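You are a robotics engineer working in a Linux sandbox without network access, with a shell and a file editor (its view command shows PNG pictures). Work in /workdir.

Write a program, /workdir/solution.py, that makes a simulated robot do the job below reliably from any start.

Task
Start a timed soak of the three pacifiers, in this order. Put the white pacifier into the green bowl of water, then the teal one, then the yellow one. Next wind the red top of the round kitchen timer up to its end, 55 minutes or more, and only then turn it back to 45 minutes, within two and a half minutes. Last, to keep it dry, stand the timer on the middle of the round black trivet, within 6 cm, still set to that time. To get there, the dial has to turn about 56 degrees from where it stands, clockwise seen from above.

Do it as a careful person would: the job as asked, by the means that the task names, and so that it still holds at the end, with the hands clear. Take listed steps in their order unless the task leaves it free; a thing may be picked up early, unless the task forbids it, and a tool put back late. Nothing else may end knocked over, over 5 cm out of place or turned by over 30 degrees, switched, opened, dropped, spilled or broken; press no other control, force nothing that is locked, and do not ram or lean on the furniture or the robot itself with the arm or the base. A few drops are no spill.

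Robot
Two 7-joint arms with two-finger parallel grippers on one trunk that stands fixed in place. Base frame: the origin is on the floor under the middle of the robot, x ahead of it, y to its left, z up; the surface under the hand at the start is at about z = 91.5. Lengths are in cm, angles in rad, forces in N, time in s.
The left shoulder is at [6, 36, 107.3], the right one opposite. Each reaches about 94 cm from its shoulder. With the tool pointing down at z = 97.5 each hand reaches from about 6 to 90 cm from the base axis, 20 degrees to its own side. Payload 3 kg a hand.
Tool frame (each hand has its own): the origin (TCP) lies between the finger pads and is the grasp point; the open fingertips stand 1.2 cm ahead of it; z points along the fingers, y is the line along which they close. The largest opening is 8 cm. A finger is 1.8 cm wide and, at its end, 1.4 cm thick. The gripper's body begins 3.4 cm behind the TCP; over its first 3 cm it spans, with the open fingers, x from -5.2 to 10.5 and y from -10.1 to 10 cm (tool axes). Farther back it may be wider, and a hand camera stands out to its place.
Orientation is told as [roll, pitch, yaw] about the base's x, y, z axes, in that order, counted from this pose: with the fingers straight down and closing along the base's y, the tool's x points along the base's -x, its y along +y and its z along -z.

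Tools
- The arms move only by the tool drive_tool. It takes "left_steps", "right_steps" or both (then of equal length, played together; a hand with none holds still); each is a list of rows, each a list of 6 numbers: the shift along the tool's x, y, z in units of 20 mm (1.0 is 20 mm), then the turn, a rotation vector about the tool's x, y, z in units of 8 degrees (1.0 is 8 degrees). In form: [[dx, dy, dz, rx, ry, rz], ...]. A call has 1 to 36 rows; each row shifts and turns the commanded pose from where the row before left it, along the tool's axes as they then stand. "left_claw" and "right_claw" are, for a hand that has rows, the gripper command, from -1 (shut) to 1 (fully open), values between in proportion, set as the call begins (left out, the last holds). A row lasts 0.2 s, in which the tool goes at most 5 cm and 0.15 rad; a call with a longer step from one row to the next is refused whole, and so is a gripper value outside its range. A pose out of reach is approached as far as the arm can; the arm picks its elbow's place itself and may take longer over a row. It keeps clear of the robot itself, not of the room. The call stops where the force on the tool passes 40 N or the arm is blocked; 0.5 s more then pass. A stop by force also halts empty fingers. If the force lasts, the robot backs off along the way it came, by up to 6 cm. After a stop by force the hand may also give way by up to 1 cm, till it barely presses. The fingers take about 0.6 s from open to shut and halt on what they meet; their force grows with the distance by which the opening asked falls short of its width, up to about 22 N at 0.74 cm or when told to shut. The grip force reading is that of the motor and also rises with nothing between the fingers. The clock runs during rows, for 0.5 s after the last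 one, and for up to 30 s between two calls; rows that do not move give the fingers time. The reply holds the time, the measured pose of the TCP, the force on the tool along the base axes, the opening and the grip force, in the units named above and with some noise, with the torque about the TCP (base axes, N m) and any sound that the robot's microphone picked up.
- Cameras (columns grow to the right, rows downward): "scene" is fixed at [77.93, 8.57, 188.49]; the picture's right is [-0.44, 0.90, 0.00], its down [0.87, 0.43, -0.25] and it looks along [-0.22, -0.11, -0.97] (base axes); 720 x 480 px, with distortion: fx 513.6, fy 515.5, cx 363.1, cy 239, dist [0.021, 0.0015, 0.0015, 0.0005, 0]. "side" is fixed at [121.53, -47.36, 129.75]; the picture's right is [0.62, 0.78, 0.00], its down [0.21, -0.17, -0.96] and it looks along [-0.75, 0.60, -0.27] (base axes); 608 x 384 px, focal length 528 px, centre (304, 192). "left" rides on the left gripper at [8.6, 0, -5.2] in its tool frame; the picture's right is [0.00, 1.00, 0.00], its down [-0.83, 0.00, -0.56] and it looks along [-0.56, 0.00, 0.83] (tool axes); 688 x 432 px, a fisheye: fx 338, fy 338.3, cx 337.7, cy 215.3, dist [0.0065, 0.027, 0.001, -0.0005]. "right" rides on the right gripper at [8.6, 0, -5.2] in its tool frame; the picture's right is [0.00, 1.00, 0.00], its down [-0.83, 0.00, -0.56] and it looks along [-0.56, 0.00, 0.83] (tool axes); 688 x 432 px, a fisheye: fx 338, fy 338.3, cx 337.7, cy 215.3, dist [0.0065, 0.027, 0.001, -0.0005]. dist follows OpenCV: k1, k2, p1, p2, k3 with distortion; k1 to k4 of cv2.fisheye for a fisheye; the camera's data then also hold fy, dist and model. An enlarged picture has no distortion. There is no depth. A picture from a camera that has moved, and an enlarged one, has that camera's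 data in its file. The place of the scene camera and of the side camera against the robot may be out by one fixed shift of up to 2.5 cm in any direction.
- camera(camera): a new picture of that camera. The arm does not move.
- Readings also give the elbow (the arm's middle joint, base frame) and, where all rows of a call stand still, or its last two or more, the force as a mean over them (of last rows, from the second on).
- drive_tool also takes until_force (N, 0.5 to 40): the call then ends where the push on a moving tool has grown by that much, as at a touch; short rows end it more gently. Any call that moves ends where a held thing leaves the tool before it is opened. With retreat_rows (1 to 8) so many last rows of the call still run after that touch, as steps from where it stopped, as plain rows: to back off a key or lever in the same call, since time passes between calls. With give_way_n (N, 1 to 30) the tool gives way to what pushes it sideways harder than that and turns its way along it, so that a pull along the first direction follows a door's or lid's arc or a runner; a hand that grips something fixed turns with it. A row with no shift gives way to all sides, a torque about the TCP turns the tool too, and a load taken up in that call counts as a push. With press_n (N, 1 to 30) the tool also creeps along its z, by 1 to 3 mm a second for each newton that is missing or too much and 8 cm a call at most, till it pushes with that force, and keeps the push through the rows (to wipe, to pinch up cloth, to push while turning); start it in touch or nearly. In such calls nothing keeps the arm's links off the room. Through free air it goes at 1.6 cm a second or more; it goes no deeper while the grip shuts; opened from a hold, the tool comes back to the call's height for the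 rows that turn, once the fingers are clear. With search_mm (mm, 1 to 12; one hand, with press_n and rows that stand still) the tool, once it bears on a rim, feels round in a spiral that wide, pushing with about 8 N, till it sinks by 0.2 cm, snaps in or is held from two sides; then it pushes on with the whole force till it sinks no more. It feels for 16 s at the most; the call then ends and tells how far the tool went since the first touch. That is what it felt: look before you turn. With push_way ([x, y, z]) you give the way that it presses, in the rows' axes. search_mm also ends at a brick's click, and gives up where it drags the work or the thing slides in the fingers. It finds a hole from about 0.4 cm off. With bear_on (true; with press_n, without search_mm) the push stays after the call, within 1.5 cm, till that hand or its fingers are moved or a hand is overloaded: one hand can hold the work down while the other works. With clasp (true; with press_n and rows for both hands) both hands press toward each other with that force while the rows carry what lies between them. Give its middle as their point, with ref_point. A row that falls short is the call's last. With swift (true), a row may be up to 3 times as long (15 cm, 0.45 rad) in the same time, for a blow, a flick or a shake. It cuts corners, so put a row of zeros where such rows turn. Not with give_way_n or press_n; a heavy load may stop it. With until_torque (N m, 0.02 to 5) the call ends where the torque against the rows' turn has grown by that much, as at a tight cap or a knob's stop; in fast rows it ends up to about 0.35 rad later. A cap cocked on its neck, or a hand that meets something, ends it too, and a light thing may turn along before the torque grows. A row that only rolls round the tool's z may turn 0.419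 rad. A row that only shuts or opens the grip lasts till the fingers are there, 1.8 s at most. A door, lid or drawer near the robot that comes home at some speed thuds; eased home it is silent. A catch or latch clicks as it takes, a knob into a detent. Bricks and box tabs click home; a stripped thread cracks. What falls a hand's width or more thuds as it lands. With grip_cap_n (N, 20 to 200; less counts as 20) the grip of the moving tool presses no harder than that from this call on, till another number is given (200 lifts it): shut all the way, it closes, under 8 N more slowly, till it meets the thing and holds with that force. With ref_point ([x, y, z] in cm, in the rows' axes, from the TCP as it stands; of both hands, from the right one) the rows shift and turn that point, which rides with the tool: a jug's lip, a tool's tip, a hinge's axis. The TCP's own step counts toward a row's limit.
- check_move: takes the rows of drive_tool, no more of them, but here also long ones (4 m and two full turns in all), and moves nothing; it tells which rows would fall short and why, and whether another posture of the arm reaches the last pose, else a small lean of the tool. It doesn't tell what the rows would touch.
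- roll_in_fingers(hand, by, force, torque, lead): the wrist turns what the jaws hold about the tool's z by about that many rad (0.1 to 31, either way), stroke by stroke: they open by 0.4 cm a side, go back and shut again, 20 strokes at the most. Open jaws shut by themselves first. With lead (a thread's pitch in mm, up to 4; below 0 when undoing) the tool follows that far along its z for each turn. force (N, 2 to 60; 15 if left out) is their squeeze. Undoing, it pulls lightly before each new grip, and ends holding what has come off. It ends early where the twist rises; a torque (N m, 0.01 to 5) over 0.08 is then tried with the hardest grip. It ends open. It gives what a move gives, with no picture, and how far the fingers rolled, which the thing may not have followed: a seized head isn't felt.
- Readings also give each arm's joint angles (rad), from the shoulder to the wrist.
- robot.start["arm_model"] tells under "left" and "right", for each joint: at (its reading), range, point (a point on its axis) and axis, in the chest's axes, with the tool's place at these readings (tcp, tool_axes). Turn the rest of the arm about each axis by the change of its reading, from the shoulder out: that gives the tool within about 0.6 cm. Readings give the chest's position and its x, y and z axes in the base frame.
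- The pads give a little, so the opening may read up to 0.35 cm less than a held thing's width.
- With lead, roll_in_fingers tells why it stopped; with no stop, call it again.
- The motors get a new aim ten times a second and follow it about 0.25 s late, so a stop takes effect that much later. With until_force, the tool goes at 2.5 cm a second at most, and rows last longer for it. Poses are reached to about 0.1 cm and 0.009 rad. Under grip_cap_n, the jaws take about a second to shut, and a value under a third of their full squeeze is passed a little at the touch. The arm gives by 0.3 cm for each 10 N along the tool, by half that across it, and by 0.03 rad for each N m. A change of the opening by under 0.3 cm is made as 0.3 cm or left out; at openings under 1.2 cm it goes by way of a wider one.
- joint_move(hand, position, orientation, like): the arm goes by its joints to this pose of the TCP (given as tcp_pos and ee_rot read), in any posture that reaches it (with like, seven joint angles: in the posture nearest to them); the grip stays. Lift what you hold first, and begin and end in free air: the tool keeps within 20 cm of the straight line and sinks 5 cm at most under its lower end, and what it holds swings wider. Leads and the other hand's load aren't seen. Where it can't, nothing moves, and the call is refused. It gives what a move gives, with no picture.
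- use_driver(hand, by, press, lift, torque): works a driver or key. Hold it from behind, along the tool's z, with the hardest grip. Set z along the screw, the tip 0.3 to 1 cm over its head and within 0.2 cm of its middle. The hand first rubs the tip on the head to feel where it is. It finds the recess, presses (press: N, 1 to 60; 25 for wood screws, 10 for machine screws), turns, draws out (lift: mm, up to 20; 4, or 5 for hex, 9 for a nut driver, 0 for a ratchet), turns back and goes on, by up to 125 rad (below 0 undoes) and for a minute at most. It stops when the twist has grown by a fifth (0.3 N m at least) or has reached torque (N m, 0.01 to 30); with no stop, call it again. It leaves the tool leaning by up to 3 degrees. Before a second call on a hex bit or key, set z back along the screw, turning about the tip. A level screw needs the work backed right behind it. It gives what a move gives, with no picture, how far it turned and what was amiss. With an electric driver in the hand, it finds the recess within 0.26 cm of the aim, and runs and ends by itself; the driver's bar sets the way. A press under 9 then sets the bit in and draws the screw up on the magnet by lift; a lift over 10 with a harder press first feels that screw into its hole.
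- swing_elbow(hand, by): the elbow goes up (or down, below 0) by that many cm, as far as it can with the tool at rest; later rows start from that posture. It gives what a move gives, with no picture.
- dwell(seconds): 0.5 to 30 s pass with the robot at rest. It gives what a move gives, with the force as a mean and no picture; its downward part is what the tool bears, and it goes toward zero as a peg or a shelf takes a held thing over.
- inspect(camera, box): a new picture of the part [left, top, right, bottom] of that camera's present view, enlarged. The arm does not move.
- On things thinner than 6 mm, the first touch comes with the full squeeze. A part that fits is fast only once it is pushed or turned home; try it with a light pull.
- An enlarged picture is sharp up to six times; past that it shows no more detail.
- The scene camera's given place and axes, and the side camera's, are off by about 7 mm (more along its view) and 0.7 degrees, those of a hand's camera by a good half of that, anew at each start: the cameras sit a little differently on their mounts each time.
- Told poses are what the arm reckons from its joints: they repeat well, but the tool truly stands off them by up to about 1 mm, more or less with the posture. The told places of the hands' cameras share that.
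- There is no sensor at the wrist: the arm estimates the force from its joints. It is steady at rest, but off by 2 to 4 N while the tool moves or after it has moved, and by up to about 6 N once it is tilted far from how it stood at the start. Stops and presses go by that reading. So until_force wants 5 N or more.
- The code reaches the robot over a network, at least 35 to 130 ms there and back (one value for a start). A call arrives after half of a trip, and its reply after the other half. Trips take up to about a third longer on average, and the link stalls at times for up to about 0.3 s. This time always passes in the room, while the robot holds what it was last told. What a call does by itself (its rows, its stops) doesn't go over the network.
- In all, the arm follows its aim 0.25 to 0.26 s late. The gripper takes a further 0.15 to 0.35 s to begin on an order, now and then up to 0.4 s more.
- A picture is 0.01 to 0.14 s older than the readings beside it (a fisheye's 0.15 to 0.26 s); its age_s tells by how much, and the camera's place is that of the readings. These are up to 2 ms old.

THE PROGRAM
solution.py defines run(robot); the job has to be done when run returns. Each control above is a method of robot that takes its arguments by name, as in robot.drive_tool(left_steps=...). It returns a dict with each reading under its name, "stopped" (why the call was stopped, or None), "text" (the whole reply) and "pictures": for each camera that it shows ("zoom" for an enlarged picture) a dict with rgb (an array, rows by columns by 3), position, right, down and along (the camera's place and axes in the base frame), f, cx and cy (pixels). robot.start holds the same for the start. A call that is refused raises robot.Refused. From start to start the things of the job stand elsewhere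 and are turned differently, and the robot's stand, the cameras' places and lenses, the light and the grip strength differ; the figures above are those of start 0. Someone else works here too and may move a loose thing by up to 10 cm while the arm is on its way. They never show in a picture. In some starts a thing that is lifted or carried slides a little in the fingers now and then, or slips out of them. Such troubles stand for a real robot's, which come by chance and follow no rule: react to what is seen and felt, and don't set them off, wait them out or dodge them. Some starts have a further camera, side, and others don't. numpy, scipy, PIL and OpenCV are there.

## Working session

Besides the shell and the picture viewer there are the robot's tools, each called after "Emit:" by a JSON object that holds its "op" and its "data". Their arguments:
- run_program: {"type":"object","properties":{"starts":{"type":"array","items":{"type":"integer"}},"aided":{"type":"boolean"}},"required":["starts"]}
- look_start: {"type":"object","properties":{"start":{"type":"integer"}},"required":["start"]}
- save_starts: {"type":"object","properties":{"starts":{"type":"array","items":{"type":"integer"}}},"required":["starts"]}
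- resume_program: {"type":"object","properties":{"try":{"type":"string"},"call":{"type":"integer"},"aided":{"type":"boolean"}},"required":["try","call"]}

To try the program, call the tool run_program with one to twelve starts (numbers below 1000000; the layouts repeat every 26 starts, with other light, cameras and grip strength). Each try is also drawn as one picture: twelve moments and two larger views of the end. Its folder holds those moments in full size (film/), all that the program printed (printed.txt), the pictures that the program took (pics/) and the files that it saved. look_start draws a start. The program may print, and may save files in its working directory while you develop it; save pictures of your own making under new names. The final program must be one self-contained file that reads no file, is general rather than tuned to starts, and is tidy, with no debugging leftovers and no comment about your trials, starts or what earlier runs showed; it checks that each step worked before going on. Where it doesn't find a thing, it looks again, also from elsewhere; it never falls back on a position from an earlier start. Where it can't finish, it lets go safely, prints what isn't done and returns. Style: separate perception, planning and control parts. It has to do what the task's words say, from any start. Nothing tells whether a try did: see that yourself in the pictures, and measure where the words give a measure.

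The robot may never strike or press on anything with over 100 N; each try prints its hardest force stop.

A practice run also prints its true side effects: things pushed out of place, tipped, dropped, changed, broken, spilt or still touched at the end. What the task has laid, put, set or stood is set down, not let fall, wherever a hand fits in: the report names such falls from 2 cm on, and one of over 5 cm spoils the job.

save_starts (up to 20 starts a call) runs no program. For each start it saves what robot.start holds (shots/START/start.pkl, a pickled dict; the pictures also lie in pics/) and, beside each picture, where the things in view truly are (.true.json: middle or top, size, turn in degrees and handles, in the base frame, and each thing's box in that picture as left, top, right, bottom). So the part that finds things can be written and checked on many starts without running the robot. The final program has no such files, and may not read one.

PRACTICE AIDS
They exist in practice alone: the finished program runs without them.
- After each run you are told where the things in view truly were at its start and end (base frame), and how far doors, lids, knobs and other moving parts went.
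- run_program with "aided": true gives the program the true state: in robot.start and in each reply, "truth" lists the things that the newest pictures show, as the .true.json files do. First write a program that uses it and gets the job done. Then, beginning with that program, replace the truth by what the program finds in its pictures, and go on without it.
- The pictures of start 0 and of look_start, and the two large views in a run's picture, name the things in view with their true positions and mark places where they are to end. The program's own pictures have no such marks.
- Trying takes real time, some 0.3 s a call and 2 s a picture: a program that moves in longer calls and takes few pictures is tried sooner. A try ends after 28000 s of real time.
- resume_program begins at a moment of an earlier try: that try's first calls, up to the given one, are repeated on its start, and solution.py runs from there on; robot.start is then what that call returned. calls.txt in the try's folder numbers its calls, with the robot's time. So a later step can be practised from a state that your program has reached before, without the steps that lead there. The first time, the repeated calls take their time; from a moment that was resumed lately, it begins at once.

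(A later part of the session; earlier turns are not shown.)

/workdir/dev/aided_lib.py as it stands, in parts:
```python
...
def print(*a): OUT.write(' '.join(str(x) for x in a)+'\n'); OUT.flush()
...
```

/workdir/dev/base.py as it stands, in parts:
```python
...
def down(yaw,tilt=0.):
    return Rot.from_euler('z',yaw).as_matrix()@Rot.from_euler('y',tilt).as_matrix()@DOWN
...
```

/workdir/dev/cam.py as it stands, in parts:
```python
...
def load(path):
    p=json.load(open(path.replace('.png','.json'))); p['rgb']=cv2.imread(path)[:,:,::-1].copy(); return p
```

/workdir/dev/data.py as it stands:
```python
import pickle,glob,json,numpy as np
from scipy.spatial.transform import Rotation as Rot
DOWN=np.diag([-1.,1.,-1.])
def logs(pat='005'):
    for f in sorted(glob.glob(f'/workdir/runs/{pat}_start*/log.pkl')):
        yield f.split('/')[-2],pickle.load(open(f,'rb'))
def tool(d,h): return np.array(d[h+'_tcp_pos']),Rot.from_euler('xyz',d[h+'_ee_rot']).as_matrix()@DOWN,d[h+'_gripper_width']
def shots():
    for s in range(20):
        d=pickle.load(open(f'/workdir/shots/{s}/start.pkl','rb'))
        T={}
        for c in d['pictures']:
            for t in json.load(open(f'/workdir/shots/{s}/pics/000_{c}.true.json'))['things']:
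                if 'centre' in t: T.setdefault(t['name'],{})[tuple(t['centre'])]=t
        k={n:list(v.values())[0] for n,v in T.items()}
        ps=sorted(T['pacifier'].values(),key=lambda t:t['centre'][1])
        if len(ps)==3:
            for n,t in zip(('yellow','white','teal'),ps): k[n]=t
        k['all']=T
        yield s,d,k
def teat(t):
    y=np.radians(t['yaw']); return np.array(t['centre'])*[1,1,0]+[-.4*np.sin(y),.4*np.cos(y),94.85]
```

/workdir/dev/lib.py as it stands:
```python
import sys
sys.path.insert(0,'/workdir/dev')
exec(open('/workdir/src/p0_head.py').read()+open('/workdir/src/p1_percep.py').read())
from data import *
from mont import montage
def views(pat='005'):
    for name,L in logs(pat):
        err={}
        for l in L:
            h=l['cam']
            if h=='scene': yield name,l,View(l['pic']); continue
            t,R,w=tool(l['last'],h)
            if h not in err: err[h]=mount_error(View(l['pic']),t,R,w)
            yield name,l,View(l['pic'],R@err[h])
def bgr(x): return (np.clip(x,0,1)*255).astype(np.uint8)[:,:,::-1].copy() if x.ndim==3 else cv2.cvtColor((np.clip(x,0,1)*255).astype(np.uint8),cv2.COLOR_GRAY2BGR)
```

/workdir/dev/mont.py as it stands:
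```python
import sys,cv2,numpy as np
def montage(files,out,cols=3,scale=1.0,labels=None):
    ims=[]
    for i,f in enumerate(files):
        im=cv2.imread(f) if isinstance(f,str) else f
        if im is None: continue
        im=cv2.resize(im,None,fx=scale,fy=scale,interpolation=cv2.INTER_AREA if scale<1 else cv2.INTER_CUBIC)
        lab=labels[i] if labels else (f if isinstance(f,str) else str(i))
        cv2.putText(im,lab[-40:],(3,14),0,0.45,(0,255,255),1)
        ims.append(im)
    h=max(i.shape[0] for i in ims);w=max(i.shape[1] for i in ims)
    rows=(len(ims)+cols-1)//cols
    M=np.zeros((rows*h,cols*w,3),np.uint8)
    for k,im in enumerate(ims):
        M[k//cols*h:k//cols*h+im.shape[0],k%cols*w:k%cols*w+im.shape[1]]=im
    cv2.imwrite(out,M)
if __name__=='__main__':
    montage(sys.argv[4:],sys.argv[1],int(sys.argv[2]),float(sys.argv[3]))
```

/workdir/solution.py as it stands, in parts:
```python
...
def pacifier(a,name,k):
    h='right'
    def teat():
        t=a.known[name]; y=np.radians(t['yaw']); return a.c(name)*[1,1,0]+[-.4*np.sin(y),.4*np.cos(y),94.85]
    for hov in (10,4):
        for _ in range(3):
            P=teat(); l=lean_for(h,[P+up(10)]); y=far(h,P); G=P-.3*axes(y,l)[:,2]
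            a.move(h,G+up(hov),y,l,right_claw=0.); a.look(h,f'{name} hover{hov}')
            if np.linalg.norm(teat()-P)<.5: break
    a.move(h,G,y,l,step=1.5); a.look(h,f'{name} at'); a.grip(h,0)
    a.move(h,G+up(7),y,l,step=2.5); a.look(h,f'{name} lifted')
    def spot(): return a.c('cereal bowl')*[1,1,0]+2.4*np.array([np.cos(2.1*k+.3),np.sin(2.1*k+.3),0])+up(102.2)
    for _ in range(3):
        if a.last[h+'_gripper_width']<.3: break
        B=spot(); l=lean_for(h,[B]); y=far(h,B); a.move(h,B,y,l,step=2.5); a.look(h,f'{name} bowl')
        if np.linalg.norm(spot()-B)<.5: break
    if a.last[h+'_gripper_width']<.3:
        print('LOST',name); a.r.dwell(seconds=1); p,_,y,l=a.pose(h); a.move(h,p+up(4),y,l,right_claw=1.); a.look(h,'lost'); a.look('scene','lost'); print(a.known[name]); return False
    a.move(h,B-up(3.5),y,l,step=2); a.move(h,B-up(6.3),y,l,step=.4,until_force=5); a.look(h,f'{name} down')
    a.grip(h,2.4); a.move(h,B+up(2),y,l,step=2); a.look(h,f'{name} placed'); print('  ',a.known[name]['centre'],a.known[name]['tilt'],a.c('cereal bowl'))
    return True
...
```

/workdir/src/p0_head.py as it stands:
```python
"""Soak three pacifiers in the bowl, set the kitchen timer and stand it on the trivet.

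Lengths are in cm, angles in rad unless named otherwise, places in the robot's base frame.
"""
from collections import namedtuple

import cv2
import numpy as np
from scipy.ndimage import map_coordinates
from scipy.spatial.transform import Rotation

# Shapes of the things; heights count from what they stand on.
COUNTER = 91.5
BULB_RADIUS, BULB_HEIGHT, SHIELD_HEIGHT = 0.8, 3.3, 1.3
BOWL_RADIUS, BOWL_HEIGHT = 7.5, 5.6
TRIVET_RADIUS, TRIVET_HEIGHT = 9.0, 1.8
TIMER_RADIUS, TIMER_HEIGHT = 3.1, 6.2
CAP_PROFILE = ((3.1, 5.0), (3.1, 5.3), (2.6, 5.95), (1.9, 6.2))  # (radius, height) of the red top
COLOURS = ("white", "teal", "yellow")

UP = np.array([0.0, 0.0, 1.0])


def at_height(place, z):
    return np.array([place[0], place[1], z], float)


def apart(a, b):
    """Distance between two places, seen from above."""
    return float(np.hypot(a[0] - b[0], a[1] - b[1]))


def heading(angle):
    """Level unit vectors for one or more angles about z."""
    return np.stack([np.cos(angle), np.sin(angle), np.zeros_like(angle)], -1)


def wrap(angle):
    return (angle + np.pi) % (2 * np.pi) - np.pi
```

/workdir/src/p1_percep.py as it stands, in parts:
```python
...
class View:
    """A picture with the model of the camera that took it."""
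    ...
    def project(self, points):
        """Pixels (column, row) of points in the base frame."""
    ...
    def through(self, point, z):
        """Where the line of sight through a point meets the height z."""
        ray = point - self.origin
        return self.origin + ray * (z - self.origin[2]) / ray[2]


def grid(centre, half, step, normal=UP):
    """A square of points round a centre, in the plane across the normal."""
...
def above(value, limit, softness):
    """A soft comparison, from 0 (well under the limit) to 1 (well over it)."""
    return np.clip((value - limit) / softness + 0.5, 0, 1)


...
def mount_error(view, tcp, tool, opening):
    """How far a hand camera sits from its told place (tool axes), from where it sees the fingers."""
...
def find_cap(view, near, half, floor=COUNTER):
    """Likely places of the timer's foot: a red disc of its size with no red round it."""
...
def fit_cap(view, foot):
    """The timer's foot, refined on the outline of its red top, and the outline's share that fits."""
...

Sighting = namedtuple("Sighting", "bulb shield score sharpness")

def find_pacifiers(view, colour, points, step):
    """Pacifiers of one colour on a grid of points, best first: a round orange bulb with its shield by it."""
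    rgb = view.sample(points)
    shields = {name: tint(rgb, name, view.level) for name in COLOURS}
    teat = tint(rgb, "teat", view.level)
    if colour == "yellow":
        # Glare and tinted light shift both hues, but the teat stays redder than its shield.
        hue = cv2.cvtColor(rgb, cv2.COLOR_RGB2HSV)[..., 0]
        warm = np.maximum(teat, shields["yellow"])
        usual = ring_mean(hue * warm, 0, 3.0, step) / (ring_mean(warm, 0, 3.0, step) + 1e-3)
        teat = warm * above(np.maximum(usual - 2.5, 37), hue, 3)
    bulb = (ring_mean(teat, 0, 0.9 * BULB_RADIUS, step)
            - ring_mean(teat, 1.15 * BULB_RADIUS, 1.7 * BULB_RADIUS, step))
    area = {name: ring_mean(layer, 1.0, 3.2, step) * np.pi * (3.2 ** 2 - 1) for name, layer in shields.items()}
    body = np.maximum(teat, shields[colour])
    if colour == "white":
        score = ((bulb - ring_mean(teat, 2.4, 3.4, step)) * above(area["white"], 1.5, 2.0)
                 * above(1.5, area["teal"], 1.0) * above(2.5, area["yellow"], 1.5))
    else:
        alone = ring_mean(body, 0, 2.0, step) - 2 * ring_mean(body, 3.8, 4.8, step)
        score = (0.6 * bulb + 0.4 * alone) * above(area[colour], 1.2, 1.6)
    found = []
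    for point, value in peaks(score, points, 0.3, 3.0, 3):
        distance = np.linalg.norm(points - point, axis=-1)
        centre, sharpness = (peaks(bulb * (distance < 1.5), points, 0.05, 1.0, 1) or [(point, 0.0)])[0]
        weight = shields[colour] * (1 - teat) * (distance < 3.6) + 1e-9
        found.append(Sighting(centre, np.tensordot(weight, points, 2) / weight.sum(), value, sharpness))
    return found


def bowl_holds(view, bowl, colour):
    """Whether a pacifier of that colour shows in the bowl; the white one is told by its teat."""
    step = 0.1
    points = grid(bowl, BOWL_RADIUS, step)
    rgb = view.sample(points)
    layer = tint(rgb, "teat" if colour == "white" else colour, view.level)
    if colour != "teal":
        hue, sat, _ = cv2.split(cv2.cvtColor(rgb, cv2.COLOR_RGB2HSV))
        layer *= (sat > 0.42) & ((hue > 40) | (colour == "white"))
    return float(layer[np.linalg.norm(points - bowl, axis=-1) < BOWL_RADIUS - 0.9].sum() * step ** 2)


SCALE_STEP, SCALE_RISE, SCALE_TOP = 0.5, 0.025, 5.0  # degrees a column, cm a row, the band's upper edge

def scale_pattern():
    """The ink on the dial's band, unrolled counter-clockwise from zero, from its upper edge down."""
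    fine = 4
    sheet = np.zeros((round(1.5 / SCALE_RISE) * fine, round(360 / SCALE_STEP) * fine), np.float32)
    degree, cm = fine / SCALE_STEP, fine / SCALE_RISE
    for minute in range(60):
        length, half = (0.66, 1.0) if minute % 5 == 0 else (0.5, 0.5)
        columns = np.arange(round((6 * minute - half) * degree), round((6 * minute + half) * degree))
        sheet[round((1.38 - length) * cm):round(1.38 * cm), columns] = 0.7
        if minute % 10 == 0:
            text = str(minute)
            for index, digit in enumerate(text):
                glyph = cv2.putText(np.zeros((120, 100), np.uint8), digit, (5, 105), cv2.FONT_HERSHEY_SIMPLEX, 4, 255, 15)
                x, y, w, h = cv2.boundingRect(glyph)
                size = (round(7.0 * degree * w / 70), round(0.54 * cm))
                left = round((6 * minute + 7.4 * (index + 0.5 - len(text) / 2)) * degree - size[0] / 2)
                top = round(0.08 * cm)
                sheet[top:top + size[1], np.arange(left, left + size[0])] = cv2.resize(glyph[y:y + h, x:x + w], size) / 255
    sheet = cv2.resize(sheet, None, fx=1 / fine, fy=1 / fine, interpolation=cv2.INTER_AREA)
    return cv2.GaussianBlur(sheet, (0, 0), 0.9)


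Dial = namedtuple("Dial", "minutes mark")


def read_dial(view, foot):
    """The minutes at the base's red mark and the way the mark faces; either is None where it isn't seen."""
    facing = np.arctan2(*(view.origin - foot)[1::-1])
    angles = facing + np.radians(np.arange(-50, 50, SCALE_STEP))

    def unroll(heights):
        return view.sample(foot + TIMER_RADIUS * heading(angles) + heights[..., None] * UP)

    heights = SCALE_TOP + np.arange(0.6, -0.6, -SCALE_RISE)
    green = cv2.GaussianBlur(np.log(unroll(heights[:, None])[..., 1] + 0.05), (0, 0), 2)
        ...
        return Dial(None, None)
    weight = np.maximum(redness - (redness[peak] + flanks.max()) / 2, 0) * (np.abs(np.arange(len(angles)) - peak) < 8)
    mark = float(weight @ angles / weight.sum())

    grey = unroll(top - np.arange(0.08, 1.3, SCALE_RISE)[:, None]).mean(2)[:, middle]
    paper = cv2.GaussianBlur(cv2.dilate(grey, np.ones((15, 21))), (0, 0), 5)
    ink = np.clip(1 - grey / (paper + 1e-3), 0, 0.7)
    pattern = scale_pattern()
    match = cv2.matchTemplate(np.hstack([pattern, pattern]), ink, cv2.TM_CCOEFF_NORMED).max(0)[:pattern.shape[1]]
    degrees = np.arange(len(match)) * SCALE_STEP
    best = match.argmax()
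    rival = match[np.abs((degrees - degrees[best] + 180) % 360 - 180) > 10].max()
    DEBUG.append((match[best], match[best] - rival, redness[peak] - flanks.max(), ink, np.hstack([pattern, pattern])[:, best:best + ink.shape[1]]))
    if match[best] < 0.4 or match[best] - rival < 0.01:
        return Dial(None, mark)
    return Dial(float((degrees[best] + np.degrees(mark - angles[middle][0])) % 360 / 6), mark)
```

View /workdir/dev/m1.png

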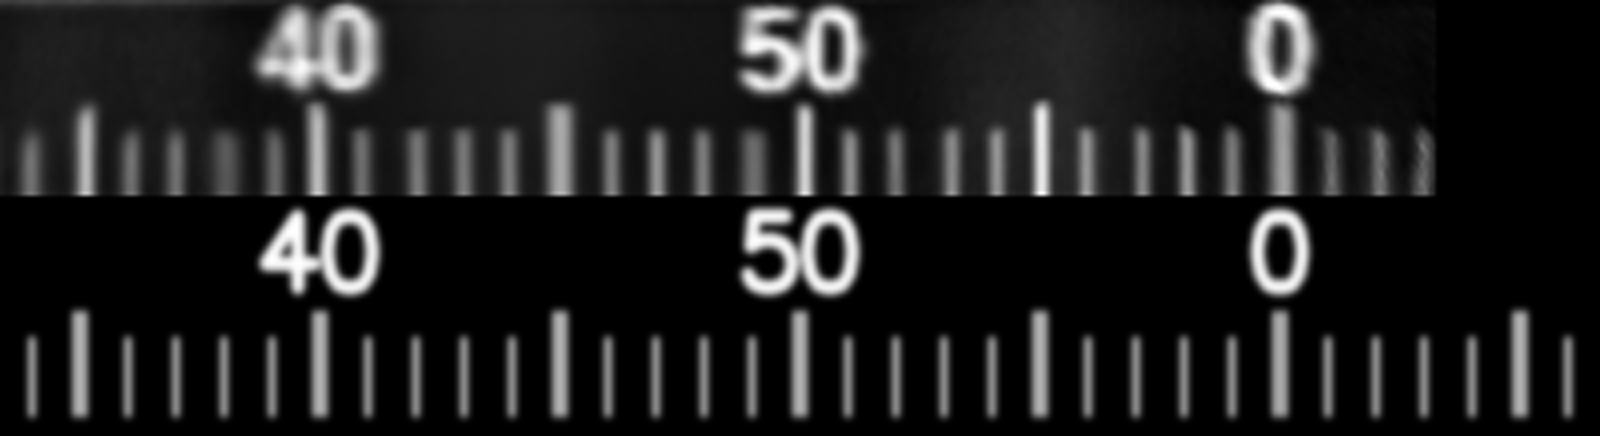

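```bash
cd /workdir/dev; cat > t13.py <<'E'
from lib import *
import inspect,lib
S=pickle.load(open('ink.pkl','rb'))
src=open('../src/p1_percep.py').read(); a=src.index('def scale_pattern'); b=src.index('Dial = named'); base=src[a:b]
for th in(15,20,25):
  for blur in(.9,1.4):
    for font in('SIMPLEX','DUPLEX'):
        exec(base.replace('255, 15)',f'255, {th})').replace('(0, 0), 0.9',f'(0, 0), {blur}').replace('w / 70',f'w / {55+th}').replace('SIMPLEX',font).replace('(120, 100)','(140, 120)').replace('(5, 105)','(15, 115)'))
        P=scale_pattern(); P=np.hstack([P,P]); M=[]
        for ink,a in S:
            m=cv2.matchTemplate(P[:31],ink[:24],cv2.TM_CCOEFF_NORMED).max(0)[:720]; deg=np.arange(720)/2
            sc=[m[np.abs((deg-a-60*k+180)%360-180)<2.5].max() for k in range(6)]; M.append(sc[0]-max(sc[1:]))
        print(th,blur,font,np.percentile(M,[0,5,15,50]).round(3),(np.array(M)<0).sum(),len(M))
E
python3 t13.py
```

```text
15 0.9 SIMPLEX [-0.021 -0.014  0.049  0.101] 15 127
15 0.9 DUPLEX [-0.028 -0.011  0.034  0.102] 13 127
15 1.4 SIMPLEX [-0.032 -0.02   0.048  0.091] 17 127
15 1.4 DUPLEX [-0.038 -0.021  0.03   0.088] 14 127
20 0.9 SIMPLEX [-0.04  -0.03   0.042  0.086] 18 127
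20 0.9 DUPLEX [-0.054 -0.032  0.025  0.082] 15 127
20 1.4 SIMPLEX [-0.05  -0.035  0.042  0.077] 18 127
20 1.4 DUPLEX [-0.059 -0.038  0.02   0.072] 15 127
25 0.9 SIMPLEX [-0.066 -0.044  0.03   0.076] 17 127
25 0.9 DUPLEX [-0.069 -0.044  0.02   0.066] 15 127
25 1.4 SIMPLEX [-0.078 -0.047  0.024  0.064] 18 127
25 1.4 DUPLEX [-0.08  -0.047  0.018  0.057] 15 127
```

```bash
cd /workdir/dev; python3 - <<'E'
from data import *
import pprint
v=set()
for s,d,k in shots():
    m=d['arm_model']['left']; j=m['joints'] if 'joints' in m else m
    v.add((tuple(np.round(d['chest position'],1)),))
    if s==0: print(str(m)[:900]); print(list(d.keys()))
    print(s,d['left_tcp_pos'],d['right_tcp_pos'],d['left_ee_rot'],end='; ') if s%4==0 else 0
print(v)
E
ls ../runs/004_start0/pics | head -8; cat ../runs/004_start0/pics/*zoom*.json | head -c 700
```

```text
{'at': [0.19687, -0.29252, 0.16528, 1.88129, 0.04765, 1.54933, 0.35448], 'range': [[-2.86234, 2.86234], [-1.72788, 1.72788], [-2.86234, 2.86234], [0.10472, 3.03687], [-2.86234, 2.86234], [-0.57596, 3.12414], [-3.64774, 2.07694]], 'point': [[6.0, 36.0, 0.0], [6.0, 36.0, 0.0], [-2.94, 37.78, 30.26], [4.44, 34.93, 32.6], [40.48, 21.18, 40.01], [40.48, 21.18, 40.01], [48.73, 18.13, 29.31]], 'axis': [[0.0, 0.0, -1.0], [0.1956, 0.9807, 0.0], [0.2828, -0.0564, -0.9575], [0.3474, 0.9365, 0.0474], [-0.9377, 0.3467, 0.0218], [0.3468, 0.9379, -0.0001], [0.0003, 0.0, 1.0]], 'slides': [False, False, False, False, False, False, False], 'tcp': [48.73, 18.13, 19.31], 'tool_axes': [[-1.0, -0.0004, 0.0003], [-0.0004, 1.0, 0.0], [-0.0003, 0.0, -1.0]]}
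['stopped', 'text', 'time', 'left_tcp_pos', 'left_ee_rot', 'left_force', 'left_moment', 'left_gripper_width', 'left_gripper_force', 'left_joint angles', 'left_elbow', 'right_tcp_pos', 'right_ee_rot', 'right_force', 'right_moment', 'right_gripper_width', 'right_gripper_force', 'right_joint angles', 'right_elbow', 'chest position', 'chest axes', 'pictures', 'arm_model']
0 [48.73, 18.13, 126.61] [59.88, -24.99, 127.93] [0.0, 0.0, 0.0]; 4 [66.13, 16.95, 121.17] [53.13, -21.63, 123.28] [-0.002, 0.0, 0.0]; 8 [52.11, 14.72, 122.79] [46.15, -27.61, 120.24] [0.0, 0.0, 0.0]; 12 [51.51, 17.77, 122.41] [58.6, -37.03, 121.86] [0.0, 0.0, 0.0]; 16 [54.93, 28.27, 125.41] [64.57, -24.47, 123.37] [-0.002, 0.002, 0.0]; {((np.float64(-0.0), np.float64(-0.0), np.float64(107.3)),)}
000_left.json
000_left.png
000_right.json
000_right.png
000_scene.json
000_scene.png
000_side.json
000_side.png
{"position": [65.47, -1.22, 101.59], "right": [-0.9501, 0.3119, -0.004], "down": [0.2553, 0.7846, 0.565], "along": [0.1793, 0.5357, -0.8251], "f": 704.8, "cx": 337.4, "cy": 189.7, "age_s": 0.236}
```

```bash
cd /workdir/src; python3 - <<'E'
s=open('p1_percep.py').read()
a=s.index('    match = cv2.matchTemplate(np.hstack')
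s=s[:a]+'''    pattern = np.hstack([pattern, pattern])
    whole = cv2.matchTemplate(pattern, ink, cv2.TM_CCOEFF_NORMED).max(0)
    digits = cv2.matchTemplate(pattern[:31], ink[:24], cv2.TM_CCOEFF_NORMED).max(0)
    ten = round(60 / SCALE_STEP)
    starts = whole.argmax() % ten + ten * np.arange(6)
    minutes = (starts * SCALE_STEP + np.degrees(mark - angles[middle][0])) % 360 / 6
    likeness = np.array([digits[max(start - 2, 0):start + 3].max() for start in starts])
    likeness += 0.05 * ((minutes >= expected[0]) & (minutes <= expected[1]))
    second, best = np.argsort(likeness)[-2:]
    if whole.max() < 0.5 or likeness[best] - likeness[second] < 0.02:
        return Dial(None, mark)
    return Dial(float(minutes[best]), mark)


'''
s=s.replace('''def read_dial(view, foot):
    """The minutes at the base's red mark and the way the mark faces; either is None where it isn't seen."""''','''def read_dial(view, foot, expected):
    """The minutes at the base's red mark and the way the mark faces; either is None where it isn't seen.

    The ticks give the angle and the numbers the tens; the expected range only decides a close call.
    """''')
s=s.replace('"bulb shield score sharpness"','"view bulb stem score sharpness"')
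s=s.replace('''        weight = shields[colour] * (1 - teat) * (distance < 3.6) + 1e-9
        found.append(Sighting(centre, np.tensordot(weight, points, 2) / weight.sum(), value, sharpness))
''','''        distance = np.linalg.norm(points - centre, axis=-1)
        stem = teat * (distance > 1.15 * BULB_RADIUS) * (distance < 1.8) + 1e-9 * (distance < 1)
        found.append(Sighting(view, centre, np.tensordot(stem, points, 2) / stem.sum(), value, sharpness))
''')
s=s.replace('''def bowl_holds(''','''def sight_pacifier(view, colour, near, within):
    """A close look for the pacifier whose bulb is expected near a place."""
    step = 0.07
    points = grid(near, within + 4, step, view.origin - near)
    for seen in find_pacifiers(view, colour, points, step):
        if np.linalg.norm(seen.bulb - near) < within and seen.sharpness > 0.35:
            return seen
    return None


def bulb_between(first, second):
    """The bulb's place from two sightings, or None where they don't agree."""
    heights = COUNTER + np.arange(BULB_RADIUS, BULB_HEIGHT + TRIVET_HEIGHT + 0.5, 0.05)
    gaps = [apart(first.view.through(first.bulb, z), second.view.through(second.bulb, z)) for z in heights]
    z = heights[np.argmin(gaps)]
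    if abs(z - COUNTER - BULB_HEIGHT) < 0.9:
        z = COUNTER + BULB_HEIGHT
    return second.view.through(second.bulb, z) if min(gaps) < 0.7 else None


def teat_heading(seen, bulb):
    """The way from shield to bulb of a pacifier that lies on its side; None for one that stands."""
    if abs(bulb[2] - COUNTER - BULB_HEIGHT) < 0.01:
        return None
    way = bulb - seen.view.through(seen.stem, bulb[2] + 0.2)
    return float(np.arctan2(way[1], way[0]))


def bowl_holds(''')
s=s.replace('''    return float(layer[np.linalg.norm(points - bowl, axis=-1) < BOWL_RADIUS - 0.9].sum() * step ** 2)
''','''    return layer[np.linalg.norm(points - bowl, axis=-1) < BOWL_RADIUS - 0.9].sum() * step ** 2 > 0.5


def find(view, name, near, half):
    """Likely places of a thing within half of a place, as (place, score), best first."""
    if name in COLOURS:
        step = 0.15
        points = grid(at_height(near, COUNTER + BULB_HEIGHT), half + 4, step)
        return [(seen.bulb, seen.score) for seen in find_pacifiers(view, name, points, step)]
    return {"bowl": find_bowl, "timer": find_cap, "trivet": find_trivet}[name](view, near, half)
''')
open('p1_percep.py','w').write(s)
E
cat > p2_plan.py <<'E'
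# ---------------------------------------------------------------------------
# Planning
# ---------------------------------------------------------------------------

DOWN = np.diag([-1.0, 1.0, -1.0])  # the tool's axes with the fingers straight down
SHOULDERS = {"left": np.array([6.0, 36.0, 107.3]), "right": np.array([6.0, -36.0, 107.3])}
YAW_RANGE = {"left": (-3.4, 1.83), "right": (-1.83, 3.4)}  # counted from the way the arm points
EASY_STRETCH, FULL_STRETCH = 70.3, 71.3
LEANS = np.arange(0, 0.81, 0.05)
OUTLINES = {"bowl": (BOWL_RADIUS, BOWL_HEIGHT), "timer": (TIMER_RADIUS, TIMER_HEIGHT),
            "trivet": (TRIVET_RADIUS, TRIVET_HEIGHT), **dict.fromkeys(COLOURS, (2.6, 4.2))}

PINCH_OPENING, PINCH_BACK = 4.0, 0.55  # the TCP stays this far behind the bulb's middle
DIAL_GRIP_HEIGHT = 5.0


class Pose(namedtuple("Pose", "hand place yaw lean")):
    """A pose of one hand's TCP. The camera lies opposite to the yaw; a lean raises it."""

    @property
    def axes(self):
        cy, sy, cl, sl = np.cos(self.yaw), np.sin(self.yaw), np.cos(self.lean), np.sin(self.lean)
        return np.array([[cy * cl, -sy, cy * sl], [sy * cl, cy, sy * sl], [-sl, 0, cl]]) @ DOWN

    @property
    def stretch(self):
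        """How far the wrist is from the shoulder."""
        along = self.axes[:, 2]
        wrist = self.place - 20.7 * along - SHOULDERS[self.hand]
        return np.hypot(np.linalg.norm(np.cross(wrist, along)) - 8.8, wrist @ along)

    def shifted(self, by):
        return self._replace(place=self.place + by)

    def at_z(self, z):
        return self._replace(place=at_height(self.place, z))

    def within_reach(self):
        """This pose, drawn toward the shoulder as far as is needed to reach it."""
        pose, inward = self, -heading(bearing(self.hand, self.place))
        for _ in range(80):
            if pose.stretch <= EASY_STRETCH:
                break
            pose = pose.shifted(0.5 * inward)
        return pose


def bearing(hand, place):
    return float(np.arctan2(*(place - SHOULDERS[hand])[1::-1]))


def yaw_limits(hand, place):
    return bearing(hand, place) + np.array(YAW_RANGE[hand])


def nearest_yaw(hand, place, wish):
    """The yaw within the wrist's range that is nearest to a wished one."""
    low, high = yaw_limits(hand, place)
    middle = (low + high) / 2
    return float(np.clip(middle + wrap(wish - middle), low, high))


def outward_yaw(hand, place):
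    """The yaw at which a lean lengthens the reach."""
    return nearest_yaw(hand, place, bearing(hand, place) + np.pi)


def nearest_hand(place):
    return min(SHOULDERS, key=lambda hand: apart(SHOULDERS[hand], place))


def in_workspace(place):
    return apart(SHOULDERS[nearest_hand(place)], place) < 97 and place[0] > 35


def hand_points(opening):
    """Points on the gripper's underside, its fingers and its camera's line of sight, in tool axes."""
    body = [(x, y, -3.4) for x in (-4.5, -2, 0, 3) for y in np.arange(-10, 10.1, 2)]
    camera = [(x, y, -3.4) for x in (6, 8.5, 10.5) for y in (-3, 0, 3)]
    fingers = [(x, side * (opening / 2 + out), z) for x in (-1, 1) for side in (-1, 1)
               for out, z in ((0.2, 1.2), (1.4, 1.2), (1.5, -0.6), (2.6, -2.0))]
    sight = [(8.6 * share, 0, 0.6 - 5.8 * share) for share in (0.3, 0.5, 0.7)]
    return np.array(body + camera + fingers + sight)


def crowding(pose, points, things):
    """How deep the hand would come into a margin round the things, taken as upright cylinders."""
    points = pose.place + points @ pose.axes.T
    depth = 0.0
    for name, place in things.items():
        radius, height = OUTLINES[name]
        inside = radius + 0.8 - np.hypot(*(points - place).T[:2])
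        depth = max(depth, np.minimum(inside, COUNTER + height + 0.5 - points[:, 2]).max())
    return depth


def strain(pose, lift):
    """A cost for reaching a pose and the one lifted over it; infinite where the arm is too short."""
    stretch = max(pose.stretch, pose.shifted(lift * UP).stretch)
    return np.inf if stretch > FULL_STRETCH else 2 * max(stretch - EASY_STRETCH, 0)


def cheapest(poses, cost):
    """The pose of least cost with that cost; (None, inf) where none is possible."""
    best, least = None, np.inf
    for pose in poses:
        value = cost(pose)
        if value < least:
            best, least = pose, value
    return best, least


def postures(hand, place, leans):
    """Poses at a place over the wrist's range of yaw."""
    low, high = yaw_limits(hand, place)
    return [Pose(hand, place, yaw, lean) for lean in leans for yaw in np.linspace(low, high, 21)]


def plan_pinch(hand, bulb, teat, things, wish):
    """How to pinch a bulb; teat is the heading of a lying pacifier, wish the yaw that is liked best."""
    points = hand_points(PINCH_OPENING)

    def backed_off(pose):
        pose = pose.shifted(-PINCH_BACK * pose.axes[:, 2])
        return pose.at_z(max(pose.place[2], COUNTER + 1.4 + 0.8 * pose.lean))

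    def cost(pose):
        value = strain(pose, 7.5) + 2 * crowding(pose, points, things)
        if teat is None:
            return value + abs(pose.lean - 0.2) + 0.15 * abs(wrap(pose.yaw - wish))
        turn = pose.yaw - teat
        return value + 2 * pose.lean + 4 * np.sin(turn) ** 2 + 0.3 * np.cos(turn)

    return cheapest(map(backed_off, postures(hand, bulb, LEANS)), cost)


def plan_release(hand, bowl, used, lean):
    """Where to let go in the bowl: away from the spots used, which count from the bowl's middle."""
    spots = [at_height(bowl, COUNTER + 4.7) + radius * heading(angle)
             for radius in (2.4, 3.2) for angle in np.arange(12) * np.pi / 6]

    def cost(pose):
        offset = pose.place - bowl
        room = min([apart(offset, spot) for spot in used] + [4.1])
        return (strain(pose, 6.5) + abs(pose.lean - lean) + 3 * max(pose.lean - 0.5, 0)
                - 0.5 * room + np.hypot(*offset[:2]))

    return cheapest([Pose(hand, spot, outward_yaw(hand, spot), each) for spot in spots for each in LEANS], cost)


def plan_timer_carry(source, target, things, facing):
    """The poses to take the timer and to set it down, with the same hand and lean so that it stays upright.

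    It is taken with the camera toward facing; at the target the camera trails over the way just passed.
    """
    points = hand_points(8.0)
    onward = np.arctan2(*(target - source)[1::-1]) if apart(source, target) > 8 else facing + np.pi
    best, least = None, np.inf

    def choose(hand, foot, lean, lift, wish):
        return cheapest(postures(hand, foot + DIAL_GRIP_HEIGHT * UP, [lean]), lambda pose: (
            strain(pose, lift) + 2 * crowding(pose, points, things) + 0.3 * abs(wrap(pose.yaw - wish))))

    for hand in SHOULDERS:
        for lean in LEANS[LEANS < 0.66]:
            take, take_cost = choose(hand, source, lean, 3.5, facing + np.pi)
            put, put_cost = choose(hand, target, lean, 2.0, onward)
            if take_cost + put_cost + 4 * lean < least:
                best, least = (take, put), take_cost + put_cost + 4 * lean
    return best


def winding_hand(foot, trivet):
    """The hand that reaches the timer's top from straight above, by choice the one nearer to the trivet."""
    hands = [hand for hand in SHOULDERS if Pose(hand, foot + 8 * UP, 0.0, 0.0).stretch < FULL_STRETCH - 0.4]
    return min(hands, key=lambda hand: apart(SHOULDERS[hand], trivet), default=None)


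def stroke_yaw(hand, foot, turn, wish):
    """The yaw, near a wished one, from which the wrist has room for a clockwise turn."""
    low, high = yaw_limits(hand, foot)
    return float(np.clip(wish, low + max(turn, 0), high + min(turn, 0)))


def reading_pose(hand, foot, facing, height):
    """A pose with the camera on one side of the timer, looking down on its scale at 45 degrees."""
    yaw = nearest_yaw(hand, foot, facing + np.pi)
    place = foot + (height + 3.6) * heading(facing) + 8.6 * heading(yaw) + height * UP
    return Pose(hand, place, yaw, 0.0).within_reach()


def survey_pose(hand, place):
    """A pose with the camera looking straight down on a place from well above."""
    return Pose(hand, at_height(place, COUNTER + 22), outward_yaw(hand, place), 0.45).within_reach()


def parking_pose(hand):
    """A pose beside the work, out of the scene camera's way."""
    place = SHOULDERS[hand] * [1, 1.06, 1] + [35, 0, 17]
    return Pose(hand, place, 0.0, 0.0)


def free_spot(spots, things, usable):
    """Of places where something stood before, the usable one with the most room round it."""
    def room(spot):
        return min(apart(spot, place) - OUTLINES[name][0] for name, place in things.items())

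    spots = [at_height(spot, COUNTER) for spot in spots]
    return max((spot for spot in spots if room(spot) > 5 and usable(spot)), key=room, default=None)


E
cat > p3_ctrl.py <<'E'
# ---------------------------------------------------------------------------
# Control
# ---------------------------------------------------------------------------

CRUISE = COUNTER + 11  # a TCP height at which hand and load pass over the bowl and the timer
STILL = [0.0] * 6


class Unfinished(Exception):
    """A step that could not be done."""


class Arm:
    """One arm with its gripper and its camera."""

    def __init__(self, robot, hand):
        self.robot, self.hand = robot, hand
        self.pose = Pose(hand, None, 0.0, 0.0)
        self.mounts = []
        self._note(robot.start)
        self._calibrate(robot.start["pictures"][hand])

    def _note(self, reply):
        self.axes = Rotation.from_euler("xyz", reply[self.hand + "_ee_rot"]).as_matrix() @ DOWN
        yaw, lean, _ = Rotation.from_matrix(self.axes @ DOWN).as_euler("ZYX")
        place = np.array(reply[self.hand + "_tcp_pos"], float)
        self.pose = Pose(self.hand, place, self.pose.yaw + wrap(yaw - self.pose.yaw), lean)
        self.opening = reply[self.hand + "_gripper_width"]
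        self.time = reply["time"]

    def _calibrate(self, picture):
        if self.opening > 3.5 and len(self.mounts) < 3:
            error = mount_error(View(picture), self.pose.place, self.axes, self.opening)
            if error is not None:
                self.mounts.append(error)

    def _view(self, picture):
        return View(picture, self.axes @ np.median(self.mounts or [np.zeros(3)], axis=0))

    def look(self):
        picture = self.robot.camera(camera=self.hand)["pictures"][self.hand]
        self._calibrate(picture)
        return self._view(picture)

    def zoom(self, view, centre, radius):
        """An enlarged picture of a ball in the present view."""
        size = np.array(view.rgb.shape[1::-1])
        half = view.focal[0] * radius / np.linalg.norm(centre - view.origin) * size / size[1]
        middle = np.clip(view.project(centre), half, size - half)
        box = [int(value) for value in np.clip(np.r_[middle - half, middle + half], 0, np.r_[size, size])]
        return self._view(self.robot.inspect(camera=self.hand, box=box)["pictures"]["zoom"])

    def _drive(self, rows, opening=None, **options):
        if opening is not None:
            options[self.hand + "_claw"] = opening / 4 - 1
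        reply = self.robot.drive_tool(**{self.hand + "_steps": rows}, **options)
        self._note(reply)
        return not reply["stopped"]

    def _rows(self, goal, pace):
        start, axes = self.pose, self.axes
        shift, turn, tilt = goal.place - start.place, goal.yaw - start.yaw, goal.lean - start.lean
        count = int(max(np.linalg.norm(shift) / pace, np.hypot(turn, tilt) / 0.13)) + 1
        rows = []
        for share in np.arange(1, count + 1) / count:
            after = Pose(self.hand, None, start.yaw + share * turn, start.lean + share * tilt).axes
            spin = np.degrees(Rotation.from_matrix(axes.T @ after).as_rotvec())
            rows.append([*(axes.T @ shift / count / 2).tolist(), *(spin / 8).tolist()])
            axes = after
        return rows

    def is_at(self, goal, slack=0.15):
        turn = np.hypot(goal.yaw - self.pose.yaw, goal.lean - self.pose.lean)
        return np.linalg.norm(goal.place - self.pose.place) < slack and turn < slack / 5

    def move(self, goal, pace=4.0, opening=None, touch=None):
        """Go straight to a pose at pace cm a row, ending at a push of touch N; tells if it got there."""
        options = {"until_force": touch} if touch else {}
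        for _ in range(2):
            rows = self._rows(goal, pace) + [STILL]
            for first in range(0, len(rows), 20):
                if not self._drive(rows[first:first + 20], opening, **options):
                    return False
                opening = None
            if self.is_at(goal, 0.25):
                return True
        return self.is_at(goal, 0.6)

    def travel(self, goal, pace=4.0, opening=None, over=CRUISE):
        """Go to a pose by way of a safe height: up, across, down."""
        if apart(goal.place, self.pose.place) < 1.5 and abs(goal.yaw - self.pose.yaw) < 0.3:
            return self.move(goal, pace, opening)
        top = max(over, goal.place[2], self.pose.place[2])
        if self.pose.place[2] < top - 1:
            self.move(self.pose.at_z(top).within_reach(), pace)
        if goal.place[2] < top - 1:
            if not self.move(goal.at_z(top).within_reach(), pace, opening):
                return False
        return self.move(goal, pace, opening)

    def rise(self, z, pace=2.0):
        """Go up to a height, unless the tool is there already."""
        return self.pose.place[2] > z - 0.3 or self.move(self.pose.at_z(z), pace)

    def grip(self, opening):
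        self._drive([STILL], opening)
        return self.opening

    def press_and_roll(self, turn, force):
        """Bear down along the tool and roll it clockwise, seen from above."""
        count = int(abs(np.degrees(turn)) / 10) + 1
        roll = [0.0] * 5 + [float(np.degrees(turn) / count / 8)]
        self._drive([STILL] * 6 + [roll] * count + [STILL], press_n=force)


class Room:
    """Both arms and where the things were last seen."""

    def __init__(self, robot):
        self.robot = robot
        self.arms = {hand: Arm(robot, hand) for hand in SHOULDERS}
        self.places = {}
        self.vacated = []  # places on the counter from which something was taken
        self.doubts = []  # (name, place) of finds that a close look did not bear out

    def others(self, *names):
        return {name: place for name, place in self.places.items() if name not in names}

    def park(self, arm):
        goal = parking_pose(arm.hand)
        goal = goal._replace(yaw=float(np.clip(arm.pose.yaw, -1.5, 1.5)))
        if apart(goal.place, arm.pose.place) > 3:
            arm.rise(COUNTER + 20, 4.0)
            arm.move(goal)

    def use(self, hand):
        """The arm of one hand, with the other one out of its way."""
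        for arm in self.arms.values():
            if arm.hand != hand:
                self.park(arm)
        return self.arms[hand]

    def overview(self):
        for arm in self.arms.values():
            self.park(arm)
        return View(self.robot.camera(camera="scene")["pictures"]["scene"])

    def spot(self, view, name, near=(72, 0), half=50):
        """Look for a thing in a view and keep its place; tells if it was there."""
        rated = [(score - 0.15 * sum(other == name and apart(place, at) < 3 for other, at in self.doubts), place)
                 for place, score in find(view, name, near, half) if in_workspace(place)]
        score, place = max(rated, key=lambda pair: pair[0], default=(0, None))
        if score < (0.42 if name in COLOURS else 0.25):
            return False
        self.places[name] = place
        return True

    def search(self, name, arm=None):
        """Find a thing anew: round its last place, from the scene camera, then over the whole counter."""
        last = self.places.pop(name, None)
        if last is not None:
            arm = arm or self.use(nearest_hand(last))
            arm.travel(survey_pose(arm.hand, last))
            if self.spot(arm.look(), name, last, 20):
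                return
        if self.spot(self.overview(), name):
            return
        for place in np.array([(60, -10, 0), (80, -10, 0), (70, -35, 0), (60, 12, 0), (80, 12, 0), (70, 35, 0)]):
            arm = self.use(nearest_hand(place))
            arm.travel(survey_pose(arm.hand, place))
            if self.spot(arm.look(), name, place, 25):
                return
        raise Unfinished(f"the {name}{' pacifier' if name in COLOURS else ''} was not found")

    def refresh(self, view, name, half=12):
        """Follow a thing near its last place; tells if it was there."""
        return name in self.places and self.spot(view, name, self.places[name], half)


class Soak:
    """Puts pacifiers into the bowl."""

    def __init__(self, room):
        self.room = room
        self.used = []  # spots in the bowl, from its middle

    def put_in(self, colour):
        room = self.room
        for attempt in range(8):
            for name in ("bowl", colour):
                if name not in room.places:
                    room.search(name)
            if apart(room.places[colour], room.places["bowl"]) < BOWL_RADIUS - 1.5:
                if self._lies_in_bowl(colour):
                    return
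                continue
            arm = room.use(self._hand_for(colour))
            if self._pick(arm, colour, attempt):
                if self._release_in_bowl(arm) and self._bowl_shows(arm, colour):
                    del room.places[colour]
                    return
                if self._lies_in_bowl(colour):
                    return
        raise Unfinished(f"the {colour} pacifier could not be put into the bowl")

    def _hand_for(self, colour):
        bulb, bowl = self.room.places[colour], self.room.places["bowl"]
        return min(SHOULDERS, key=lambda hand: max(apart(SHOULDERS[hand], bulb), apart(SHOULDERS[hand], bowl) - 2))

    def _aim(self, arm, colour, attempt):
        """Look from two heights in turn till the bulb's place is settled; gives it with the pinching pose."""
        room = self.room
        bulb, teat, before = room.places[colour], None, None
        twist = (0.0, 0.0, 0.8, 1.6)[attempt % 4] * (1 if arm.hand == "left" else -1)
        wish = outward_yaw(arm.hand, bulb) + twist
        for lift in (9.0, 4.0) * 3:
            pose, _ = plan_pinch(arm.hand, bulb, teat, room.others(colour), wish)
            pose = pose or survey_pose(arm.hand, bulb).at_z(bulb[2])
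            arm.travel(pose.shifted(lift * UP).within_reach(), opening=PINCH_OPENING)
            view = arm.look()
            if before is None:
                room.refresh(view, "bowl")
                room.refresh(view, "timer")
            seen = sight_pacifier(view, colour, bulb, 5.0 if before is None else 3.5)
            if seen is None:
                if before is None:
                    room.doubts.append((colour, bulb))
                return None
            agreed = bulb_between(before, seen) if before else None
            found = view.through(seen.bulb, bulb[2]) if agreed is None else agreed
            settled = agreed is not None and lift < 5 and np.linalg.norm(found - bulb) < 0.8
            bulb, before = found, seen
            room.places[colour] = bulb
            if settled:
                return (bulb, pose.shifted(found - planned)) if pose.stretch < FULL_STRETCH else None
            teat, planned = teat_heading(seen, bulb), bulb
        return None

    def _pick(self, arm, colour, attempt):
        """Pinch a pacifier by its teat and lift it; else leave its place up to date."""
        aim = self._aim(arm, colour, attempt)
        if aim is not None:
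            bulb, pose = aim
            arm.move(pose.shifted(2.5 * UP))
            arm.move(pose, 1.0, touch=8)
            if arm.is_at(pose, 0.6) and sight_pacifier(arm.look(), colour, bulb, 0.8):
                arm.grip(2.1)
                if 0.4 < arm.grip(0) < 2.0:
                    self.room.vacated.append(bulb)
                    self.room.load = (arm, arm.pose)
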